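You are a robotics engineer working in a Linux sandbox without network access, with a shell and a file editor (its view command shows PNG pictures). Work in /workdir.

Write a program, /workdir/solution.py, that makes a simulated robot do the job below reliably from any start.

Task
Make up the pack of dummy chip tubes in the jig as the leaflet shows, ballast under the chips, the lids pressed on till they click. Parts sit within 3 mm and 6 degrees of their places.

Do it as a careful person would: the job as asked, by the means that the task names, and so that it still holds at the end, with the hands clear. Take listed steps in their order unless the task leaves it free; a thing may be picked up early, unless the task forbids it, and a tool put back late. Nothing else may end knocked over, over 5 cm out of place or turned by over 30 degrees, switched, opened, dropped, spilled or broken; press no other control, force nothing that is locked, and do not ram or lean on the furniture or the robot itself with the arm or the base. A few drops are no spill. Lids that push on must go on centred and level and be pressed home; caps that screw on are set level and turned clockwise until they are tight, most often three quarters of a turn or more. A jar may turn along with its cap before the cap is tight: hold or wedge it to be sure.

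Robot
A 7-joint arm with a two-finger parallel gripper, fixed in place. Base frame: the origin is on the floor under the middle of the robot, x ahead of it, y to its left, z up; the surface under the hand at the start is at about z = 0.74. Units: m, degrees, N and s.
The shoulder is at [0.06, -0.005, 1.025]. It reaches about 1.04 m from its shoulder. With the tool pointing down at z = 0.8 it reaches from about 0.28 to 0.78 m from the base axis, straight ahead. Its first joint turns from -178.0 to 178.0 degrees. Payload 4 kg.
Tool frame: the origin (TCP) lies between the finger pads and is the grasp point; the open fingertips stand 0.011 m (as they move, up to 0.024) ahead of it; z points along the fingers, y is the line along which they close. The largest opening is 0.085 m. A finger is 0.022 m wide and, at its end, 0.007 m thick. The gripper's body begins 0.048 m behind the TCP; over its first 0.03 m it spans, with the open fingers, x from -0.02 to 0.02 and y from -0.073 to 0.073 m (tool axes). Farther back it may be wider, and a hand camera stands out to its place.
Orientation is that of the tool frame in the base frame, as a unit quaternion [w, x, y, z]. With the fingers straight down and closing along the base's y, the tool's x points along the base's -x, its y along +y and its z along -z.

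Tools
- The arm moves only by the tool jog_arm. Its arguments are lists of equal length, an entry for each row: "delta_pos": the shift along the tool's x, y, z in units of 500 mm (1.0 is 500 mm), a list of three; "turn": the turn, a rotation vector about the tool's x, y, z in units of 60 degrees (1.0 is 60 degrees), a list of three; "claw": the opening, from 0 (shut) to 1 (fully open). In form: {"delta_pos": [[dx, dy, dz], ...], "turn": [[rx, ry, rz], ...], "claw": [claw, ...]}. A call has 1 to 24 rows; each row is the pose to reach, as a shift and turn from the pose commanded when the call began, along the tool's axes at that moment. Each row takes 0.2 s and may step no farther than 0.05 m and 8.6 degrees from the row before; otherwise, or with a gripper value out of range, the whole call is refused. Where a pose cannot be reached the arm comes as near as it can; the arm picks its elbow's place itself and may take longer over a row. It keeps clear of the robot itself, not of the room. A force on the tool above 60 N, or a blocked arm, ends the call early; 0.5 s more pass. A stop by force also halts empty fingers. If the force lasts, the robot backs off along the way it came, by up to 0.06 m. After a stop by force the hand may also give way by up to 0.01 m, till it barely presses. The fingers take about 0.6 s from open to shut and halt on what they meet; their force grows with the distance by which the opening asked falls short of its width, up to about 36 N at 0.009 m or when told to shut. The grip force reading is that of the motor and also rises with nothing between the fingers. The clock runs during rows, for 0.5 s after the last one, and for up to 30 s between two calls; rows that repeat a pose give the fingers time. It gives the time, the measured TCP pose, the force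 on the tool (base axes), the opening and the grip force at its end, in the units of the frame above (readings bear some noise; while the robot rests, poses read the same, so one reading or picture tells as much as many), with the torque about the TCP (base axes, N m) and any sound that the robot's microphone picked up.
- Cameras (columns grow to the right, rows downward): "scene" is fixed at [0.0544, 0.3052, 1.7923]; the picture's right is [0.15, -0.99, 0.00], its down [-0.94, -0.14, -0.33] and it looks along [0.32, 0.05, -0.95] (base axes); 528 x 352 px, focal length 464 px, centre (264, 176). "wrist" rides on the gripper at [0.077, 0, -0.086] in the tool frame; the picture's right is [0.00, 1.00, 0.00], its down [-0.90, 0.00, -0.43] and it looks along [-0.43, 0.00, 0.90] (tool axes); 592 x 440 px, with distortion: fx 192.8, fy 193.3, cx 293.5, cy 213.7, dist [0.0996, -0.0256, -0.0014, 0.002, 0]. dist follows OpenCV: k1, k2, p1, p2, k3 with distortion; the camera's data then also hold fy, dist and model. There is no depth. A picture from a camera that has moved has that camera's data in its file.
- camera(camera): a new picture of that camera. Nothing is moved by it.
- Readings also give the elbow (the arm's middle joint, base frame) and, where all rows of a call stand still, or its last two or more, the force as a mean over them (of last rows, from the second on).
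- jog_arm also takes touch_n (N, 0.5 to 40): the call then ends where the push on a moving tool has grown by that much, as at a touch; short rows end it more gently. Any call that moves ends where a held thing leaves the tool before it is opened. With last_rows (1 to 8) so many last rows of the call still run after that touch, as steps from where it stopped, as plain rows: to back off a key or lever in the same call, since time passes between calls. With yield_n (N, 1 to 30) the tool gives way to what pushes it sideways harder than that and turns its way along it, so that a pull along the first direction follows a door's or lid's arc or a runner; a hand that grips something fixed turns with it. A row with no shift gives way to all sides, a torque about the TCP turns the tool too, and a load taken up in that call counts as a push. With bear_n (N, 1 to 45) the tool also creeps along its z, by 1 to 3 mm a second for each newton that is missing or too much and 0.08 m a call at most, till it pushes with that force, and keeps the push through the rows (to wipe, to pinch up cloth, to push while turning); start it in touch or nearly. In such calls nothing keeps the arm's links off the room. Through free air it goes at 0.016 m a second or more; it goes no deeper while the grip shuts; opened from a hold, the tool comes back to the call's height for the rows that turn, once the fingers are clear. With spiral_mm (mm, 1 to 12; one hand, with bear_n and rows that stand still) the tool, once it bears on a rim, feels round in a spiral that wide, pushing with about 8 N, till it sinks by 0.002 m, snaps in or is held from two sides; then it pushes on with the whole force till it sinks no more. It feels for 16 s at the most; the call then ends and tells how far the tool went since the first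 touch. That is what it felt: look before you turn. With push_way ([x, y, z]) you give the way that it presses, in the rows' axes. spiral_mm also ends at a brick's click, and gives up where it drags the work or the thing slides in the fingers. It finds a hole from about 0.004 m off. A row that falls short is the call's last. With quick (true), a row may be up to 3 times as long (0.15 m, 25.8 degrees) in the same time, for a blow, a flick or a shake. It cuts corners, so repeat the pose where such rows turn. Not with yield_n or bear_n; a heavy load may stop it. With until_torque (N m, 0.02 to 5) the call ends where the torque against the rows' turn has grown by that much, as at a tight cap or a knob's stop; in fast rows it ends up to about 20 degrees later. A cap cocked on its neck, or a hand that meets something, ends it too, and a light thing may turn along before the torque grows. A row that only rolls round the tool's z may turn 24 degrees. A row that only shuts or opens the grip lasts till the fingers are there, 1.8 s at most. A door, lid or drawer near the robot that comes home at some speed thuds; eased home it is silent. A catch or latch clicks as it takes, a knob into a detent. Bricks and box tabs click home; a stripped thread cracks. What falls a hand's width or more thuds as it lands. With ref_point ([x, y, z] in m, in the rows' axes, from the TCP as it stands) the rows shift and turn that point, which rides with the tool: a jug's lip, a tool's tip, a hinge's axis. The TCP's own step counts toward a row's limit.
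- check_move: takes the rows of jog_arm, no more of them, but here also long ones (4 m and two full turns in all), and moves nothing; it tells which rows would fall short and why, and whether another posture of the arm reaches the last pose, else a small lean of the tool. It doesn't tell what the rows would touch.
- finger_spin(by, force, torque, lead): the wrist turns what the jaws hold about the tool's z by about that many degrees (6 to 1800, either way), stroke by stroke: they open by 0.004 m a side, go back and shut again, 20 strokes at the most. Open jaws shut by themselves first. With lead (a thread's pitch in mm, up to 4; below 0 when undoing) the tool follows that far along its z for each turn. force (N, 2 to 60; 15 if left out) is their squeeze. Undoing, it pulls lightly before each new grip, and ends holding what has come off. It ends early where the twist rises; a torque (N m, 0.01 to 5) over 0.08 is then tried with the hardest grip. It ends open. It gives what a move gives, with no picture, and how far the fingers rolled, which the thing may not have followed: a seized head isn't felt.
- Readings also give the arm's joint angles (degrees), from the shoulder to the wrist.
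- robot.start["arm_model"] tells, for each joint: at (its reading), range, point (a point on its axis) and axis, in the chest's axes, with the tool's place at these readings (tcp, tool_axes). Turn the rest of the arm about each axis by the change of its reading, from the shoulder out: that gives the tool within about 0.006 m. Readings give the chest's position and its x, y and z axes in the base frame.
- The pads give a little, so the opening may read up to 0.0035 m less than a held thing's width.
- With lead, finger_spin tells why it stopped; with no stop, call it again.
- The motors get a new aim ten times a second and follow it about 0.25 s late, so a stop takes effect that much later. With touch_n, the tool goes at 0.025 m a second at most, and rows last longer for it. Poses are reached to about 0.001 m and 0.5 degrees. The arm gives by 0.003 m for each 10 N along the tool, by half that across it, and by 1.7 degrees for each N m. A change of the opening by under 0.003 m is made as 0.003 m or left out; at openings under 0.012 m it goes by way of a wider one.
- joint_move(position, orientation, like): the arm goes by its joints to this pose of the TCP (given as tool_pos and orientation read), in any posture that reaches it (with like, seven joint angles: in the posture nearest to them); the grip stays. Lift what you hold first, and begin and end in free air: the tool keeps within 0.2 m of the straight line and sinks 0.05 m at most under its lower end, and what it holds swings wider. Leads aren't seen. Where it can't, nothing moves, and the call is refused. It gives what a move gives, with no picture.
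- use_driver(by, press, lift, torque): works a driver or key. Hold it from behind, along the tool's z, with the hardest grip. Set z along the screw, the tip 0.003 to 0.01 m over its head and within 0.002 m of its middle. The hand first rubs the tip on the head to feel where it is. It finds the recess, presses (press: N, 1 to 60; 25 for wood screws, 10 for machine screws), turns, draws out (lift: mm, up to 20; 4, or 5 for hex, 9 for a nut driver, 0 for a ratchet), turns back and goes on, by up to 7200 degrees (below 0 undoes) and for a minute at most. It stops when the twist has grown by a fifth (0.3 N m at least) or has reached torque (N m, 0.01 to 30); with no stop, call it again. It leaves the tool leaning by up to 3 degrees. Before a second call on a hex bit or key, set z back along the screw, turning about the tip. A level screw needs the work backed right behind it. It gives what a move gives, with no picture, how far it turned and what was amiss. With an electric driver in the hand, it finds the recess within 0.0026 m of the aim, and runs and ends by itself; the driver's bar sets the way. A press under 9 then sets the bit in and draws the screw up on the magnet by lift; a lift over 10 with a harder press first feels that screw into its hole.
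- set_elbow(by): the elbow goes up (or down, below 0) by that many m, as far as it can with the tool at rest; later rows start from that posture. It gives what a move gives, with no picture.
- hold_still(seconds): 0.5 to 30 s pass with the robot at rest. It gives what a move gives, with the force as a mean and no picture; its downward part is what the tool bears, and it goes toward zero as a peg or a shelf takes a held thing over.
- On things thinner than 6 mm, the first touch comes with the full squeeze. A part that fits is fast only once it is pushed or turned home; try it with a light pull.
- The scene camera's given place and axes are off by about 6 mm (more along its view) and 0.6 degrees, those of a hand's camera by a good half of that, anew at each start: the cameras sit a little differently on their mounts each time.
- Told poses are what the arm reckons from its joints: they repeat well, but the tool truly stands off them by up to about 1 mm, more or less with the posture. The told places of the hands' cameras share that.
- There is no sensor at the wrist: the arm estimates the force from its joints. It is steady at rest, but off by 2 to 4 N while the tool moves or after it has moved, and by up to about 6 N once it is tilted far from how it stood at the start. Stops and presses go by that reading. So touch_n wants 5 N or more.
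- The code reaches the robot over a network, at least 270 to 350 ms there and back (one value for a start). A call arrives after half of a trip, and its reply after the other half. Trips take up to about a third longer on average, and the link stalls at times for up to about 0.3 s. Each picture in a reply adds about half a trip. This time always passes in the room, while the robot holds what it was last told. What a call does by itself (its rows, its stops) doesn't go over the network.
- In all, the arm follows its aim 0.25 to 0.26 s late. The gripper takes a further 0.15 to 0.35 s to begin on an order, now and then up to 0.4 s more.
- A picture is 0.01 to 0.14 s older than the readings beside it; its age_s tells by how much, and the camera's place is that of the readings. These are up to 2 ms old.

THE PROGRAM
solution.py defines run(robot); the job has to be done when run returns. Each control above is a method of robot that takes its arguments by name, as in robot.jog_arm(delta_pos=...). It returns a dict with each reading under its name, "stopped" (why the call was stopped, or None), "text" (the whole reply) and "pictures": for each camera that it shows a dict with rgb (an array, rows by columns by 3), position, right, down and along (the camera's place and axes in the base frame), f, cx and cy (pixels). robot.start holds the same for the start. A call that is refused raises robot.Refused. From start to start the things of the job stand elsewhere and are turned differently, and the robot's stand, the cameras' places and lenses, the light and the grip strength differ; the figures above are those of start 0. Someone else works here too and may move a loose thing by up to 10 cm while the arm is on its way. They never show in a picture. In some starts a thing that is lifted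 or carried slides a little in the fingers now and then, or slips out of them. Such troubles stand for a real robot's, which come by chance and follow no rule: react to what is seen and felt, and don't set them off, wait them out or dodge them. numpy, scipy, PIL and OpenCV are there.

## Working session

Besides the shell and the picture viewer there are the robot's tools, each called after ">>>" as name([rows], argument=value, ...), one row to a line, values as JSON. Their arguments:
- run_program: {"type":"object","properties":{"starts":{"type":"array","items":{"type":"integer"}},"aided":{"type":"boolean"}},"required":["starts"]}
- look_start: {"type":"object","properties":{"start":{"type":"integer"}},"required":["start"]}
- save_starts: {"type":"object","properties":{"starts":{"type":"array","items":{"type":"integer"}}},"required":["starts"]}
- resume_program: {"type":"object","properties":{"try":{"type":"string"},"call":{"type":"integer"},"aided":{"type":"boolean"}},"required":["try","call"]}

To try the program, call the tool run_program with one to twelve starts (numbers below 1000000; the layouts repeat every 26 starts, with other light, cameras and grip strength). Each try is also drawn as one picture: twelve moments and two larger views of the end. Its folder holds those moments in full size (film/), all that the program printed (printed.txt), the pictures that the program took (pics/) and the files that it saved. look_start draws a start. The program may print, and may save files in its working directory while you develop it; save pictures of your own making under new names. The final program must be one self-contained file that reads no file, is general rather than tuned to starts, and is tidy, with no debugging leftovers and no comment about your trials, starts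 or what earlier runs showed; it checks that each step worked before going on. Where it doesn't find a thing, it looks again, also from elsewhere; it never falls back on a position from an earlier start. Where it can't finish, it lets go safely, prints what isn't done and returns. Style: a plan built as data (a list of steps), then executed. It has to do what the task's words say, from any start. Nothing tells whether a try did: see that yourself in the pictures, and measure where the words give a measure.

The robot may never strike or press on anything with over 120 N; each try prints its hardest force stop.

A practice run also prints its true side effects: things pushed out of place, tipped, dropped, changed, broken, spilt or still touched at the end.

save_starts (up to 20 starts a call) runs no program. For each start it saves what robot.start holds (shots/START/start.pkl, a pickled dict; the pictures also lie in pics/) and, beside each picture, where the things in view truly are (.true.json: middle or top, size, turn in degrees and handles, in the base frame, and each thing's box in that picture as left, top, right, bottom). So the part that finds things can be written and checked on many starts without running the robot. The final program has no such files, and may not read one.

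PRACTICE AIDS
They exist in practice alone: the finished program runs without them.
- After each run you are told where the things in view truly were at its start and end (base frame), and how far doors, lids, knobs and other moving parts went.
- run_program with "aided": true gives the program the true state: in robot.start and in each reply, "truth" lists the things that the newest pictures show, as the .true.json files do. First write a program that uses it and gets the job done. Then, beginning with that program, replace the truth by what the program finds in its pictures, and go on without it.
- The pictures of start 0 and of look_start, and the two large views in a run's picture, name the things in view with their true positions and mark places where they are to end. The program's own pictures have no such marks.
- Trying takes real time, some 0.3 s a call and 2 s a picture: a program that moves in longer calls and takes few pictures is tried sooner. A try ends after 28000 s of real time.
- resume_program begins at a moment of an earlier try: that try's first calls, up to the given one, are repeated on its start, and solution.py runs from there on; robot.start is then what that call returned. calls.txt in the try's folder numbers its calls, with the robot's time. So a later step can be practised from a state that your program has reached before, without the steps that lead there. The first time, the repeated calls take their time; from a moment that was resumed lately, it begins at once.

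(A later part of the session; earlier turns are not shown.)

```bash
cd /workdir && ls && ls src tmp && wc -l src/* && cat mk.sh && cat src/a_head.py src/b_arm.py src/c_view.py
```

```text
__pycache__
mk.sh
pics
runs
shots
solution.py
src
start0
tmp
src:
a_head.py
b_arm.py
c_view.py
d_jig.py
e_parts.py
f_fit.py
f_plan.py
g_bench.py
h_job.py
z_dev.py

tmp:
a.png
base.py
cal.pkl
cal0.py
core.py
ev.sh
exp_head.py
g.py
geo.py
jigs.pkl
jigs.py
ld.py
leaf.py
m0.png
m18.png
m9.png
mont.py
t_cal.py
t_det.py
t_plan.py
tr.py
v1.py
v2.py
x0.npy
  123 src/a_head.py
   59 src/b_arm.py
   88 src/c_view.py
   93 src/d_jig.py
  157 src/e_parts.py
   92 src/f_fit.py
   26 src/f_plan.py
  147 src/g_bench.py
  268 src/h_job.py
   31 src/z_dev.py
 1084 total
cd /workdir; cat src/[a-z]_*.py > solution.py; python3 -m py_compile solution.py; python3 -m pyflakes solution.py 2>/dev/null; wc -l solution.py
"""Make up the pack of dummy chip tubes in the jig, as its leaflet shows."""
from collections import Counter
from dataclasses import dataclass, replace
from functools import cached_property, lru_cache
from itertools import product

import cv2
import numpy as np
from scipy.optimize import least_squares
from scipy.spatial.transform import Rotation

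# Lengths are in metres, angles in degrees, heights in the base frame.
TABLE = 0.74
JIG_TOP, JIG_HALF = 0.757, (0.125, 0.043)
SCREWS = np.array([[u, v] for u in (0.112, -0.112) for v in (0.030, -0.030)])
PITCH = 0.074
SOCKET_FLOOR, SLEEVE_FLOOR, TUBE_FLOOR, TUBE_TOP = 0.748, 0.757, 0.752, 0.843
CARRIER_HALF, PLATE, HOLE, RIB_HALF = (0.104, 0.029), 0.004, 0.024, (0.005, 0.02)
SHEET_HALF, SHEET_HEIGHT, SHEET_LEAN, SHEET_DEPTH = 0.21, 0.265, 0.16, 0.2
WORK_AREA = (0.56, 0.32)
CARRY_LEVEL, HIGH = 0.868, 1.06
LEANS = (0, 10, 20, 30, 40, 50, 58)

SHOULDER, ARM_REACH, HAND_LENGTH = np.array([0.06, 0.0, 1.025]), 0.722, 0.31
FULL_OPENING = 0.085
CAMERA_AT = np.array([0.077, 0.0, -0.087])
CAMERA_AXES = np.array([[0, 1, 0], [-0.9026, 0, -0.4305], [-0.4305, 0, 0.9026]])
UP = np.array([0.0, 0.0, 1.0])


class Trouble(Exception):
    """The job cannot go on."""


class Mishap(Exception):
    """A step went wrong, but may work after a fresh look."""


# ---------------------------------------------------------------- geometry

def heading(angle):
    return np.array([np.cos(np.radians(angle)), np.sin(np.radians(angle))])


def bearing(v):
    return float(np.degrees(np.arctan2(v[1], v[0])))


def wrap(angle, period=360):
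    return (angle + period / 2) % period - period / 2


def spin(angle):
    """The matrix of a turn in the plane."""
    c, s = heading(angle)
    return np.array([[c, -s], [s, c]])


def at_height(xy, z):
    xy = np.asarray(xy, float)
    return np.concatenate([xy, np.full(xy.shape[:-1] + (1,), z)], -1)


@dataclass(frozen=True)
class Pose:
    """A pose of the tool. Its camera side faces yaw; lean swings the fingers that way."""
    pos: np.ndarray
    yaw: float
    lean: float = 0.0

    @property
    def axes(self):
        (c, s), (cl, sl) = heading(self.yaw), heading(self.lean)
        return np.array([[c * cl, s, c * sl], [s * cl, -c, s * sl], [sl, 0, -cl]])

    @property
    def twist(self):
        """Roughly the angle of the last joint."""
        return wrap(self.yaw - bearing(self.pos))

    def shifted(self, by):
        return replace(self, pos=self.pos + by)

    def with_z(self, z):
        return replace(self, pos=at_height(self.pos[:2], z))

    def spare_reach(self):
        wrist = self.pos - HAND_LENGTH * self.axes[:, 2]
        return ARM_REACH - np.linalg.norm(wrist - SHOULDER)


def line(a, b, step=0.04):
    """Poses from a (left out) to b, straight and without winding the wrist past its end."""
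    turn = wrap(bearing(b.pos) - bearing(a.pos)) + b.twist - a.twist
    count = max(np.linalg.norm(b.pos - a.pos) / step, np.hypot(turn, b.lean - a.lean) / 8, 1)
    return [Pose(a.pos + t * (b.pos - a.pos), a.yaw + t * turn, a.lean + t * (b.lean - a.lean))
            for t in np.linspace(0, 1, int(np.ceil(count)) + 1)[1:]]


def tip_ahead(gap):
    """How far the fingertips stand ahead of the TCP at this opening."""
    return np.sqrt(0.0571 ** 2 - (gap / 2 - 0.0054) ** 2) - 0.0324


def hand_pieces(gap):
    """The hand as convex clouds of points in the tool frame."""
    tip, y = tip_ahead(gap), gap / 2

    def piece(front, back, spacing):
        """Between two sections, each given as (x from, x to, y from, y to, z)."""
        steps = lambda a, b: np.linspace(a, b, int(np.ceil(abs(b - a) / spacing)) + 1)
        sections = np.linspace(front, back, len(steps(front[4], back[4])))
        return np.array([[a, b, z] for x0, x1, y0, y1, z in sections
                         for a in steps(x0, x1) for b in steps(y0, y1)])

    pad = (-0.011, 0.011, y, y + 0.0135, tip - 0.0375)
    knuckle = (-0.014, 0.014, y - 0.004, y + 0.031, tip - 0.052)
    finger = [piece((-0.011, 0.011, y, y + 0.007, tip), pad, 0.008), piece(pad, knuckle, 0.012),
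              piece((-0.02, 0.02, 0, y + 0.031, -0.048), (-0.02, 0.02, 0, 0.073, -0.085), 0.015)]
    palm = piece((-0.037, 0.037, -0.037, 0.037, -0.07), (-0.055, 0.04, -0.04, 0.04, -0.12), 0.02)
    camera = piece((0.06, 0.102, -0.02, 0.02, -0.077), (0.04, 0.102, -0.045, 0.045, -0.17), 0.02)
    return finger + [points * (1, -1, 1) for points in finger] + [palm, camera]


# ---------------------------------------------------------------- the arm

class Arm:
    """Moves the tool by absolute poses and keeps the newest readings."""

    def __init__(self, robot):
        self.robot, self.read = robot, robot.start
        self.gap = FULL_OPENING
        self.heard = ""
        self._take_pose_as_aim()

    @property
    def pos(self):
        return np.array(self.read["tool_pos"])

    @property
    def axes(self):
        return Rotation.from_quat(np.roll(self.read["orientation"], -1)).as_matrix()

    def _take_pose_as_aim(self):
        x, y, z = self.axes.T
        yaw = bearing(y) + 90
        self.aim = Pose(self.pos, yaw, bearing([-z[2], z[:2] @ heading(yaw)]))
        self._aim_axes = self.axes

    def follow(self, poses, **options):
        """Run through the poses. False if the move was stopped or fell short."""
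        for first in range(0, len(poses), 24):
            rows, back = poses[first:first + 24], self._aim_axes.T
            self.read = self.robot.jog_arm(
                delta_pos=[(back @ (p.pos - self.aim.pos) / 0.5).tolist() for p in rows],
                turn=[(Rotation.from_matrix(back @ p.axes).as_rotvec(degrees=True) / 60).tolist()
                      for p in rows],
                claw=[self.gap / FULL_OPENING] * len(rows), **options)
            self.heard += str(self.read.get("heard", ""))
            if self.read["stopped"]:
                self._resume_on(np.array([self.aim.pos] + [p.pos for p in rows]), rows[-1])
                return False
            self.aim, self._aim_axes = rows[-1], rows[-1].axes
        return True

    def _resume_on(self, track, goal):
        """After a stop on a straight move, the aim lies on its line, as far as the tool got."""
        way = track[-1] - track[0]
        foot = track[0] + way * ((self.pos - track[0]) @ way) / max(way @ way, 1e-9)
        turned = Rotation.from_matrix(self.axes.T @ goal.axes).magnitude()
        if np.linalg.norm(foot - self.pos) < 0.004 and turned < np.radians(1.5):
            self.aim, self._aim_axes = replace(goal, pos=foot), goal.axes
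        else:
            self._take_pose_as_aim()

    def move(self, goal, step=0.04, rest=0, **options):
        return self.follow(line(self.aim, goal, step) + [goal] * rest, **options)

    def set_gap(self, gap):
        self.gap = float(np.clip(gap, 0, FULL_OPENING))
        self.follow([self.aim] * 3)


# ---------------------------------------------------------------- pictures

def soft(x, low, high):
    """A ramp from 0 at low to 1 at high."""
    return np.clip((x - low) / (high - low), 0, 1)


class View:
    """A picture with its camera. A wrist picture also has the tool's pose."""

    def __init__(self, picture, tool_pos=None, gap=FULL_OPENING, mount=np.zeros(6)):
        self.picture, self.gap = picture, gap
        self.rgb = np.asarray(picture["rgb"], np.float32)
        self.log = np.log(self.rgb + 8)
        self.axes = np.array([picture[k] for k in ("right", "down", "along")], float)
        self.origin = np.array(picture["position"], float)
        self.tool_pos = tool_pos
        if tool_pos is not None:
            self.tool_axes = Rotation.from_matrix(self.axes.T @ CAMERA_AXES).as_matrix()
            self.remount(mount)

    def remount(self, mount):
        """Place the camera on the tool with a correction: shift in mm, turn in degrees."""
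        self.origin = self.tool_pos + self.tool_axes @ (CAMERA_AT + mount[:3] / 1000)
        tweak = Rotation.from_rotvec(mount[3:], degrees=True).as_matrix()
        self.axes = tweak @ CAMERA_AXES @ self.tool_axes.T

    def project(self, points):
        """Pixels of points; those far outside the field of view land outside the picture."""
        c = self.picture
        q = (points - self.origin) @ self.axes.T
        depth = np.maximum(q[..., 2], 1e-4)
        x, y = np.clip(q[..., 0] / depth, -2, 2), np.clip(q[..., 1] / depth, -1.4, 1.4)
        k1, k2, p1, p2, k3 = c.get("dist", np.zeros(5))
        r2 = x * x + y * y
        gain = 1 + r2 * (k1 + r2 * (k2 + r2 * k3))
        x, y = (x * gain + 2 * p1 * x * y + p2 * (r2 + 2 * x * x),
                y * gain + 2 * p2 * x * y + p1 * (r2 + 2 * y * y))
        pixels = np.stack([c["f"] * x + c["cx"], c.get("fy", c["f"]) * y + c["cy"]], -1)
        pixels[r2 > 3.3] = -100
        return pixels

    def sample(self, image, points):
        return pick(image, self.project(points))

    def shows(self, point):
        return self.sample(self.clear, point[None, None])[0, 0] > 0.9

    @cached_property
    def clear(self):
        """1 where the picture shows the room, 0 where it shows the hand."""
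        mask = np.zeros(self.log.shape[:2], np.uint8)
        if self.tool_pos is not None:
            for points in hand_pieces(self.gap)[:-1]:
                pixels = self.project(self.tool_pos + points @ self.tool_axes.T)
                pixels = pixels[pixels[:, 0] > -100].astype(np.int32)
                if len(pixels):
                    cv2.fillConvexPoly(mask, cv2.convexHull(pixels), 1)
        return 1 - cv2.dilate(mask, np.ones((5, 5), np.uint8)).astype(np.float32)

    @cached_property
    def slopes(self):
        return [cv2.Sobel(self.rgb, -1, *order) / 8 for order in ((1, 0), (0, 1))]

    def balance(self, jig):
        """Split the picture into lightness, redness and yellowness, each 0 for the table."""
        r, g, b = cv2.split(self.log)
        tones = cv2.merge([(r + g + b) / 3, r - g, g - b])
        table_points = at_height(grid(jig.xy, (0.5, 0.11), 0.01, jig.yaw), TABLE)
        seen = self.sample(self.clear, table_points) > 0.99
        samples = self.sample(tones, table_points)[seen] if seen.any() else tones.reshape(-1, 3)
        self.tones = tones - np.median(samples, 0)
        self.light, self.red, self.yellow = cv2.split(self.tones)
        return self


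def pick(image, pixels):
    """The image's values at pixels (rows by columns of them); 0 outside it."""
    pixels = pixels.astype(np.float32)
    return cv2.remap(image, pixels[..., 0], pixels[..., 1], cv2.INTER_LINEAR)


def grid(centre, half, cell, yaw=0.0):
    """A square mesh of points in the plane, reaching half[0] along yaw and half[1] across."""
    u, v = [np.arange(-round(h / cell), round(h / cell) + 1) * cell for h in half]
    return centre + np.stack(np.meshgrid(u, v, indexing="ij"), -1) @ spin(yaw).T
```

```bash
cd /workdir && cat src/d_jig.py src/e_parts.py src/f_fit.py src/f_plan.py
```

```text
# ---------------------------------------------------------------- finding the jig

@dataclass
class Site:
    """A place on the table with a direction."""
    xy: np.ndarray
    yaw: float

    def out(self, local):
        return self.xy + np.asarray(local) @ spin(self.yaw).T

    def local(self, xy):
        return (xy - self.xy) @ spin(self.yaw)


def spot_jig(view):
    """The best match of a lone wooden rectangle of the jig's size, and its score (0 to 1)."""
    cell = 0.004
    mesh = grid(np.array([0.5, 0.15]), (0.45, 0.65), cell)
    log = view.sample(view.log, at_height(mesh, JIG_TOP))
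    red, blue = log[..., 0] - log[..., 1], log[..., 1] - log[..., 2]
    wood = (red > 0.03) & (red < 0.4) & (red + blue > 0.36) & (blue < 0.85) & (log[..., 0] > 4.5)
    best = (0.0, None)
    for yaw in range(0, 180, 2):
        local = np.abs(grid(np.zeros(2), (0.152, 0.152), cell) @ spin(yaw))
        inside = (local < JIG_HALF).all(-1)
        around = (local < np.add(JIG_HALF, 0.015)).all(-1) & ~inside
        kernel = inside / inside.sum() - around / around.sum()
        score = cv2.filter2D(wood.astype(np.float32), -1, kernel.astype(np.float32))
        peak = np.unravel_index(score.argmax(), score.shape)
        if score[peak] > best[0]:
            leftward = bearing(mesh[peak]) + 90
            best = (float(score[peak]), Site(mesh[peak], leftward + wrap(yaw - leftward, 180)))
    return best


def spot_screws(view, jig):
    """Pixels of the jig's screw heads that show clearly, by their index in SCREWS."""
    cell = 0.001
    mesh = grid(jig.xy, (0.17, 0.09), cell, jig.yaw)
    warmth = view.log[..., 0] - view.log[..., 2]
    flat = view.sample(warmth, at_height(mesh, JIG_TOP))
    radius = np.linalg.norm(grid(np.zeros(2), (0.009, 0.009), cell), axis=-1)
    wood = cv2.erode(flat, ((radius > 0.0065) & (radius < 0.0085)).astype(np.uint8))
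    spots = np.clip(wood - cv2.blur(flat, (5, 5)), 0, 0.3) * (wood > 0.25)
    spots = cv2.GaussianBlur(spots, (0, 0), 1.5)
    shifts = grid(np.zeros(2), (0.04, 0.04), cell)
    best, places = 0.0, []
    for yaw in np.arange(-6, 6.1, 0.5):
        local = shifts + (SCREWS @ spin(yaw).T)[:, None, None]
        score = sum(pick(spots, (p + (0.17, 0.09))[..., ::-1] / cell) for p in local)
        peak = np.unravel_index(score.argmax(), score.shape)
        if score[peak] > best:
            best, places = score[peak], jig.out(local[:, peak[0], peak[1]])
    found = {}
    for index, xy in enumerate(places):
        for _ in range(3):
            patch = grid(xy, (0.008, 0.008), 0.0004)
            radius = np.linalg.norm(patch - xy, axis=-1)
            tone = view.sample(warmth, at_height(patch, JIG_TOP))
            ring = tone[(radius > 0.0062) & (radius < 0.0078)]
            contrast = np.median(ring) - tone[radius < 0.004].min()
            weight = soft(np.median(ring) - tone, 0.35 * contrast, 0.7 * contrast + 1e-3)
            weight *= radius < 0.006
            xy = xy + (weight[..., None] * (patch - xy)).sum((0, 1)) / (weight.sum() + 1e-6)
        if contrast > max(0.12, 1.6 * (np.median(ring) - ring.min())) and ring.min() > 0.2:
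            found[index] = view.project(at_height(xy, JIG_TOP)[None])[0]
    return found if len(found) > 1 else {}


def calibrate(views, jig):
    """Fit the camera's mount and the jig's place to the screws; None if they don't agree."""
    sightings = [(view, spot_screws(view, jig)) for view in views]
    sightings = [(view, found) for view, found in sightings if found]
    if len(sightings) < 4:
        return None

    def misses(x):
        screws = at_height(Site(x[6:8] / 1000, x[8]).out(SCREWS), JIG_TOP)
        rows = []
        for view, found in sightings:
            view.remount(x[:6])
            rows.append((view.project(screws[list(found)]) - list(found.values())).ravel())
        return np.concatenate(rows + [x[:3] / 20, x[3:6] / 2])

    fit = least_squares(misses, np.r_[np.zeros(6), jig.xy * 1000, jig.yaw])
    fit = least_squares(misses, fit.x, loss="cauchy", f_scale=0.3)
    good = np.abs(fit.fun[:-6]).reshape(-1, 2).max(1) < 0.6
    if good.sum() < 13:
        return None
    return fit.x[:6], Site(fit.x[6:8] / 1000, fit.x[8])


# ---------------------------------------------------------------- finding the parts

def grey(view):
    return soft(np.hypot(view.red, view.yellow), 0.3, 0.18)


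def speckled(view):
    fine = view.light - cv2.GaussianBlur(view.light, (0, 0), 2)
    grain = np.sqrt(np.abs(cv2.cornerMinEigenVal(fine, 5)))
    return soft(grain, 0.012, 0.03) * grey(view)


@dataclass(frozen=True)
class Kind:
    """A sort of part: its size, how to grip it, and which pixels look like it (0 to 1)."""
    name: str
    radius: float
    height: float
    wall: float
    grip_depth: float
    squeeze: float
    looks: object


TUBE = Kind("tube", 0.0225, 0.095, 0.0015, 0.030, 0.004,
            lambda v: soft(v.light, -0.1, -0.4) * soft(v.red + v.yellow, -0.01, 0.07) * grey(v))
PINK = Kind("pink sleeve", 0.0255, 0.068, 0.002, 0.025, 0.003,
            lambda v: soft(v.red, 0.25, 0.45) * soft(v.yellow, -0.08, -0.2))
GREEN = replace(PINK, name="green sleeve",
                looks=lambda v: soft(v.red, -0.15, -0.3) * soft(v.yellow, 0.1, 0.25))
BLUE = replace(PINK, name="blue sleeve",
               looks=lambda v: soft(v.red, -0.08, -0.2) * soft(v.yellow, -0.15, -0.3))
BALLAST = Kind("ballast", 0.0195, 0.050, 0, 0.014, 0.010, speckled)
CHIPS = Kind("chip stack", 0.0195, 0.036, 0, 0.012, 0.004,
             lambda v: soft(v.yellow, 0.42, 0.58) * soft(v.red, 0.5, 0.35))
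LID = Kind("lid", 0.026, 0.016, 0, 0.012, 0.004, lambda v: soft(v.light, -0.05, -0.25) * grey(v))
CARRIER = Kind("carrier", RIB_HALF[0], 0.028, 0, 0.014, 0.006,
               lambda v: soft(v.red, 0.3, 0.5) * soft(np.abs(v.yellow - 0.04), 0.25, 0.15))

CELL = 0.002


@dataclass(frozen=True, eq=False)
class Part:
    """An upright part, by the middle of its foot."""
    kind: Kind
    foot: np.ndarray
    yaw: float = 0.0

    @property
    def xy(self):
        return self.foot[:2]

    @property
    def axes(self):
        return Rotation.from_euler("z", self.yaw, degrees=True).as_matrix()


def roundness(image, radius):
    """How well the edges in a flat image line up with a circle about each cell (up to 1)."""
    du, dv = [cv2.Sobel(image, -1, *order).reshape(*image.shape[:2], -1) / 8
              for order in ((0, 1), (1, 0))]
    uu, vv, uv = (du * du).sum(-1), (dv * dv).sum(-1), (du * dv).sum(-1)
    strength = uu + vv + 0.03 ** 2
    offsets = grid(np.zeros(2), (radius + 0.006,) * 2, CELL)
    ring = np.exp(-((np.linalg.norm(offsets, axis=-1) - radius) / 0.002) ** 2)
    double = 2 * np.arctan2(offsets[..., 1], offsets[..., 0])
    return (cv2.filter2D((uu - vv) / strength, -1, ring * np.cos(double) / ring.sum())
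            + cv2.filter2D(2 * uv / strength, -1, ring * np.sin(double) / ring.sum()))


def disc_mean(image, inner, outer):
    distance = np.linalg.norm(grid(np.zeros(2), (outer, outer), CELL), axis=-1)
    ring = (distance >= inner) & (distance <= outer)
    return cv2.filter2D(image, -1, ring / ring.sum())


def round_scores(views, kind, mesh):
    """How much each cell looks like the middle of a standing part, over all the views."""
    total, weights = 0.0, 0.3
    tops = at_height(mesh, TABLE + kind.height)
    for view in views:
        pixels = view.project(tops)
        looks = pick(kind.looks(view), pixels)
        fill = disc_mean(looks, 0.7 * kind.radius if kind.wall else 0, 0.88 * kind.radius)
        seen = disc_mean(pick(view.clear, pixels), 0, kind.radius + 0.004) > 0.97
        weight = seen * soft(np.linalg.norm(tops - view.origin, axis=-1), 0.6, 0.3)
        if kind is BALLAST:
            outline = fill - disc_mean(looks, kind.radius + 0.004, kind.radius + 0.01)
        else:
            outline = roundness(pick(view.tones, pixels), kind.radius - kind.wall / 2)
        total = total + weight * fill * outline
        weights = weights + weight
    return total / weights


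def peaks(scores, mesh, least):
    """Scores and places of the local maxima, the best first."""
    tops = (scores >= cv2.dilate(scores, np.ones((19, 19), np.uint8))) & (scores > least)
    return sorted(zip(scores[tops], mesh[tops]), key=lambda peak: -peak[0])


def spot_carrier(views, mesh, yaw):
    """The score, place and direction of the best match of the carrier's plate."""
    total, weights = 0.0, 0.3
    for view in views:
        pixels = view.project(at_height(mesh, TABLE + PLATE))
        weight = pick(view.clear, pixels)
        total, weights = total + weight * pick(CARRIER.looks(view), pixels), weights + weight
    matches = []
    for turn in range(0, 180, 3):
        local = np.abs(grid(np.zeros(2), (0.12, 0.12), CELL) @ spin(turn))
        hole = np.hypot(np.minimum(local[..., 0], np.abs(local[..., 0] - PITCH)), local[..., 1]) < HOLE
        plate = (local < CARRIER_HALF).all(-1) & ~hole
        air = (local < np.add(CARRIER_HALF, 0.01)).all(-1) & ~plate
        scores = cv2.filter2D(total / weights, -1, plate / plate.sum() - air / air.sum())
        matches.append((scores.max(), mesh.reshape(-1, 2)[scores.argmax()], yaw + turn))
    return max(matches, key=lambda match: match[0])


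def spot_sheet(views, jig):
    """The middle of the leaflet's foot, which stands behind the jig and leans away from it."""
    def step_up(inside, outside):
        total, weights = 0.0, 1.0
        for view in views:
            a, b = view.project(inside), view.project(outside)
            weight = pick(view.clear, a) * pick(view.clear, b)
            total = total + weight * np.clip(pick(view.light, a) - pick(view.light, b), -0.2, 0.2)
            weights = weights + weight
        return (total / weights).mean(1)

    def on_sheet(site, u, rise):
        u, rise = np.broadcast_arrays(u, rise)
        xy = site.out(np.stack([u, -rise * SHEET_LEAN / SHEET_HEIGHT], -1))
        return np.concatenate([xy, TABLE + rise[..., None]], -1)

    u = np.linspace(-0.13, 0.13, 27)
    sites = [Site(jig.out([0, -back]), jig.yaw + turn)
             for back in np.arange(0.07, 0.3, 0.003) for turn in np.arange(-18, 19, 1.5)]
    foot = sites[step_up(np.array([on_sheet(site, u, 0.004) for site in sites]),
                         np.array([at_height(site.out(np.c_[u, 0 * u + 0.004]), TABLE)
                                   for site in sites])).argmax()]
    shifts, rise = np.arange(-0.2, 0.2, 0.003)[:, None], np.linspace(0.005, 0.12, 24)
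    sides = sum(step_up(on_sheet(foot, shifts + side * (SHEET_HALF - 0.004), rise),
                        on_sheet(foot, shifts + side * (SHEET_HALF + 0.004), rise)) for side in (1, -1))
    return Site(foot.out([shifts[sides.argmax(), 0], 0]), foot.yaw)


def bare_table(views, mesh):
    """Which cells show plain table in at least one view."""
    bare = np.zeros(mesh.shape[:2], bool)
    for view in views:
        plain = (np.abs(view.light) < 0.33) & (np.hypot(view.red, view.yellow) < 0.07)
        plain = cv2.medianBlur((plain * view.clear * (1 - speckled(view))).astype(np.float32), 5)
        bare |= view.sample(plain, at_height(mesh, TABLE)) > 0.9
    return bare

# ---------------------------------------------------------------- fitting outlines

def arc(radius, z, angles):
    return at_height(radius * heading(np.asarray(angles, float)).T, z)


def can_edges(kind, eye):
    """Curves that a round part shows to an eye, both given from the middle of its foot."""
    facing, away = bearing(eye), np.linalg.norm(eye[:2])
    foot_radius = 0.0255 if kind is TUBE else kind.radius
    around = np.arange(0, 361, 7.5)
    curves = [arc(kind.radius, kind.height, around)]
    if kind.wall:
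        curves.append(arc(kind.radius - kind.wall, kind.height, around))
    if away > 1.5 * kind.radius:
        half = np.degrees(np.arccos(kind.radius / away))
        curves.append(arc(foot_radius, 0, facing + np.linspace(-half, half, 20)))
        heights = np.arange(0.004, kind.height, 0.005)
        curves += [arc(kind.radius, 0, [facing + side]) + np.outer(heights, UP) for side in (-half, half)]
    return curves


def carrier_edges(eye):
    """Curves that the carrier shows to an eye, both given from the middle of its underside."""
    def outline(xy, outward):
        wall_shows = ((eye[:2] - xy) * outward).sum(-1) > 0
        return [at_height(run, 0 if shows else PLATE) for run, shows in
                zip(np.stack([xy[:-1], xy[1:]], 1), wall_shows)]

    ring, along = heading(np.arange(0, 361, 10.0)).T, np.linspace(-0.075, 0.075, 26)
    curves = []
    for u in (-PITCH, 0, PITCH):
        curves += outline((u, 0) + HOLE * ring, -ring)
    for side in (1, -1):
        curves += outline(np.c_[along, 0 * along + side * CARRIER_HALF[1]], (0, side))
    return curves


def edges(kind, eye):
    return carrier_edges(eye) if kind is CARRIER else can_edges(kind, eye)


def fit_edges(views, curves_in, place, reach):
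    """Fit a pose to the edges in the views; gives the pose and the share of edges that match.

    curves_in(view) gives curves in the thing's own frame, place(points, pose) takes them to the
    base frame, and each number of the pose is searched within its reach about 0.
    """
    reach, pose = np.array(reach, float), np.zeros(len(reach))
    lattice = np.stack(np.meshgrid(*[np.linspace(-1, 1, 21)] * len(reach)), -1).reshape(-1, len(reach))
    offsets = np.arange(-120, 121) / 4
    for span in (reach, reach / 4, reach / 16):
        profiles, slopes = [], []
        for view in views:
            curves = curves_in(view)
            points = np.concatenate([(c[1:] + c[:-1]) / 2 for c in curves])
            along = np.concatenate([c[1:] - c[:-1] for c in curves])
            pixels = view.project(place(points, pose))
            tangent = view.project(place(points + along / 4, pose)) - pixels
            normal = tangent[:, ::-1] * (1, -1) / (np.linalg.norm(tangent, axis=1)[:, None] + 1e-9)
            lines = pixels[:, None] + offsets[:, None] * normal[:, None]
            du, dv = [pick(image, lines) for image in view.slopes]
            across = np.linalg.norm(du * normal[:, None, :1] + dv * normal[:, None, 1:], axis=-1)
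            steepest = np.sqrt((du ** 2 + dv ** 2).sum(-1))
            nearby = cv2.dilate(steepest.astype(np.float32), np.ones((1, 17), np.uint8))
            shown = pick(view.clear, pixels[None])[0] > 0.5
            profiles.append(((across / (nearby + 1.5)) ** 3)[shown])
            slopes.append(np.stack([((view.project(place(points, pose + step)) - pixels) * normal).sum(1)
                                    for step in np.diag(span / 10)], 1)[shown] * 10)
        profiles, slopes = np.concatenate(profiles), np.concatenate(slopes)
        if len(profiles) < 15:
            return pose, 0.0
        where = np.stack(np.broadcast_arrays(lattice @ slopes.T * 4 + 120, np.arange(len(slopes))), -1)
        scores = pick(profiles.astype(np.float32), where).mean(1)
        pose = pose + span * lattice[scores.argmax()]
    return pose, float(scores.max())


def fit_upright(views, part, reach):
    """The part as the views show it, and the match; reach is for x, y and z or the turn."""
    def moved(pose):
        shift = np.r_[pose, 0][:3] * (1, 1, part.kind is not CARRIER)
        return replace(part, foot=part.foot + shift,
                       yaw=part.yaw + (pose[2] if part.kind is CARRIER else 0))

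    def place(points, pose):
        return moved(pose).foot + points @ moved(pose).axes.T

    pose, match = fit_edges(views, lambda view: edges(part.kind, (view.origin - part.foot) @ part.axes),
                            place, reach)
    return moved(pose), match

# ---------------------------------------------------------------- the plan

@dataclass(frozen=True)
class Step:
    """Fit a part at a socket (1 is left, -1 right): its foot passes a rim and ends on a seat."""
    kind: Kind
    socket: int
    rim: float
    seat: float
    falls: bool = False


SOCKETS = (1, 0, -1)
PLAN = ([Step(TUBE, socket, JIG_TOP, 0.748) for socket in SOCKETS]
        + [Step(kind, socket, TUBE_TOP, 0.757) for kind, socket in zip((PINK, GREEN, BLUE), SOCKETS)]
        + [Step(BALLAST, socket, TUBE_TOP, 0.752, falls=True) for socket in SOCKETS]
        + [Step(CHIPS, socket, TUBE_TOP, 0.802, falls=True) for socket in SOCKETS]
        + [Step(CARRIER, 0, TUBE_TOP, 0.825, falls=True)]
        + [Step(LID, socket, TUBE_TOP, 0.831) for socket in SOCKETS])

# Where the camera is put, along and across the jig: with a turn and a height, or with a lean.
CALIBRATION_VIEWS = [(0, 0.06, 0, 0.93), (-45, -0.02, -0.03, 0.96), (-90, 0, -0.04, 0.92),
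                     (-90, 0.12, -0.02, 0.96), (-180, -0.06, 0, 0.93)]
SURVEY_VIEWS = ([(u, 0.12, 10) for u in (0.36, 0.18, 0, -0.18, -0.36)]
                + [(u, -0.08, 20) for u in (-0.36, -0.18, 0, 0.18, 0.36)])
```

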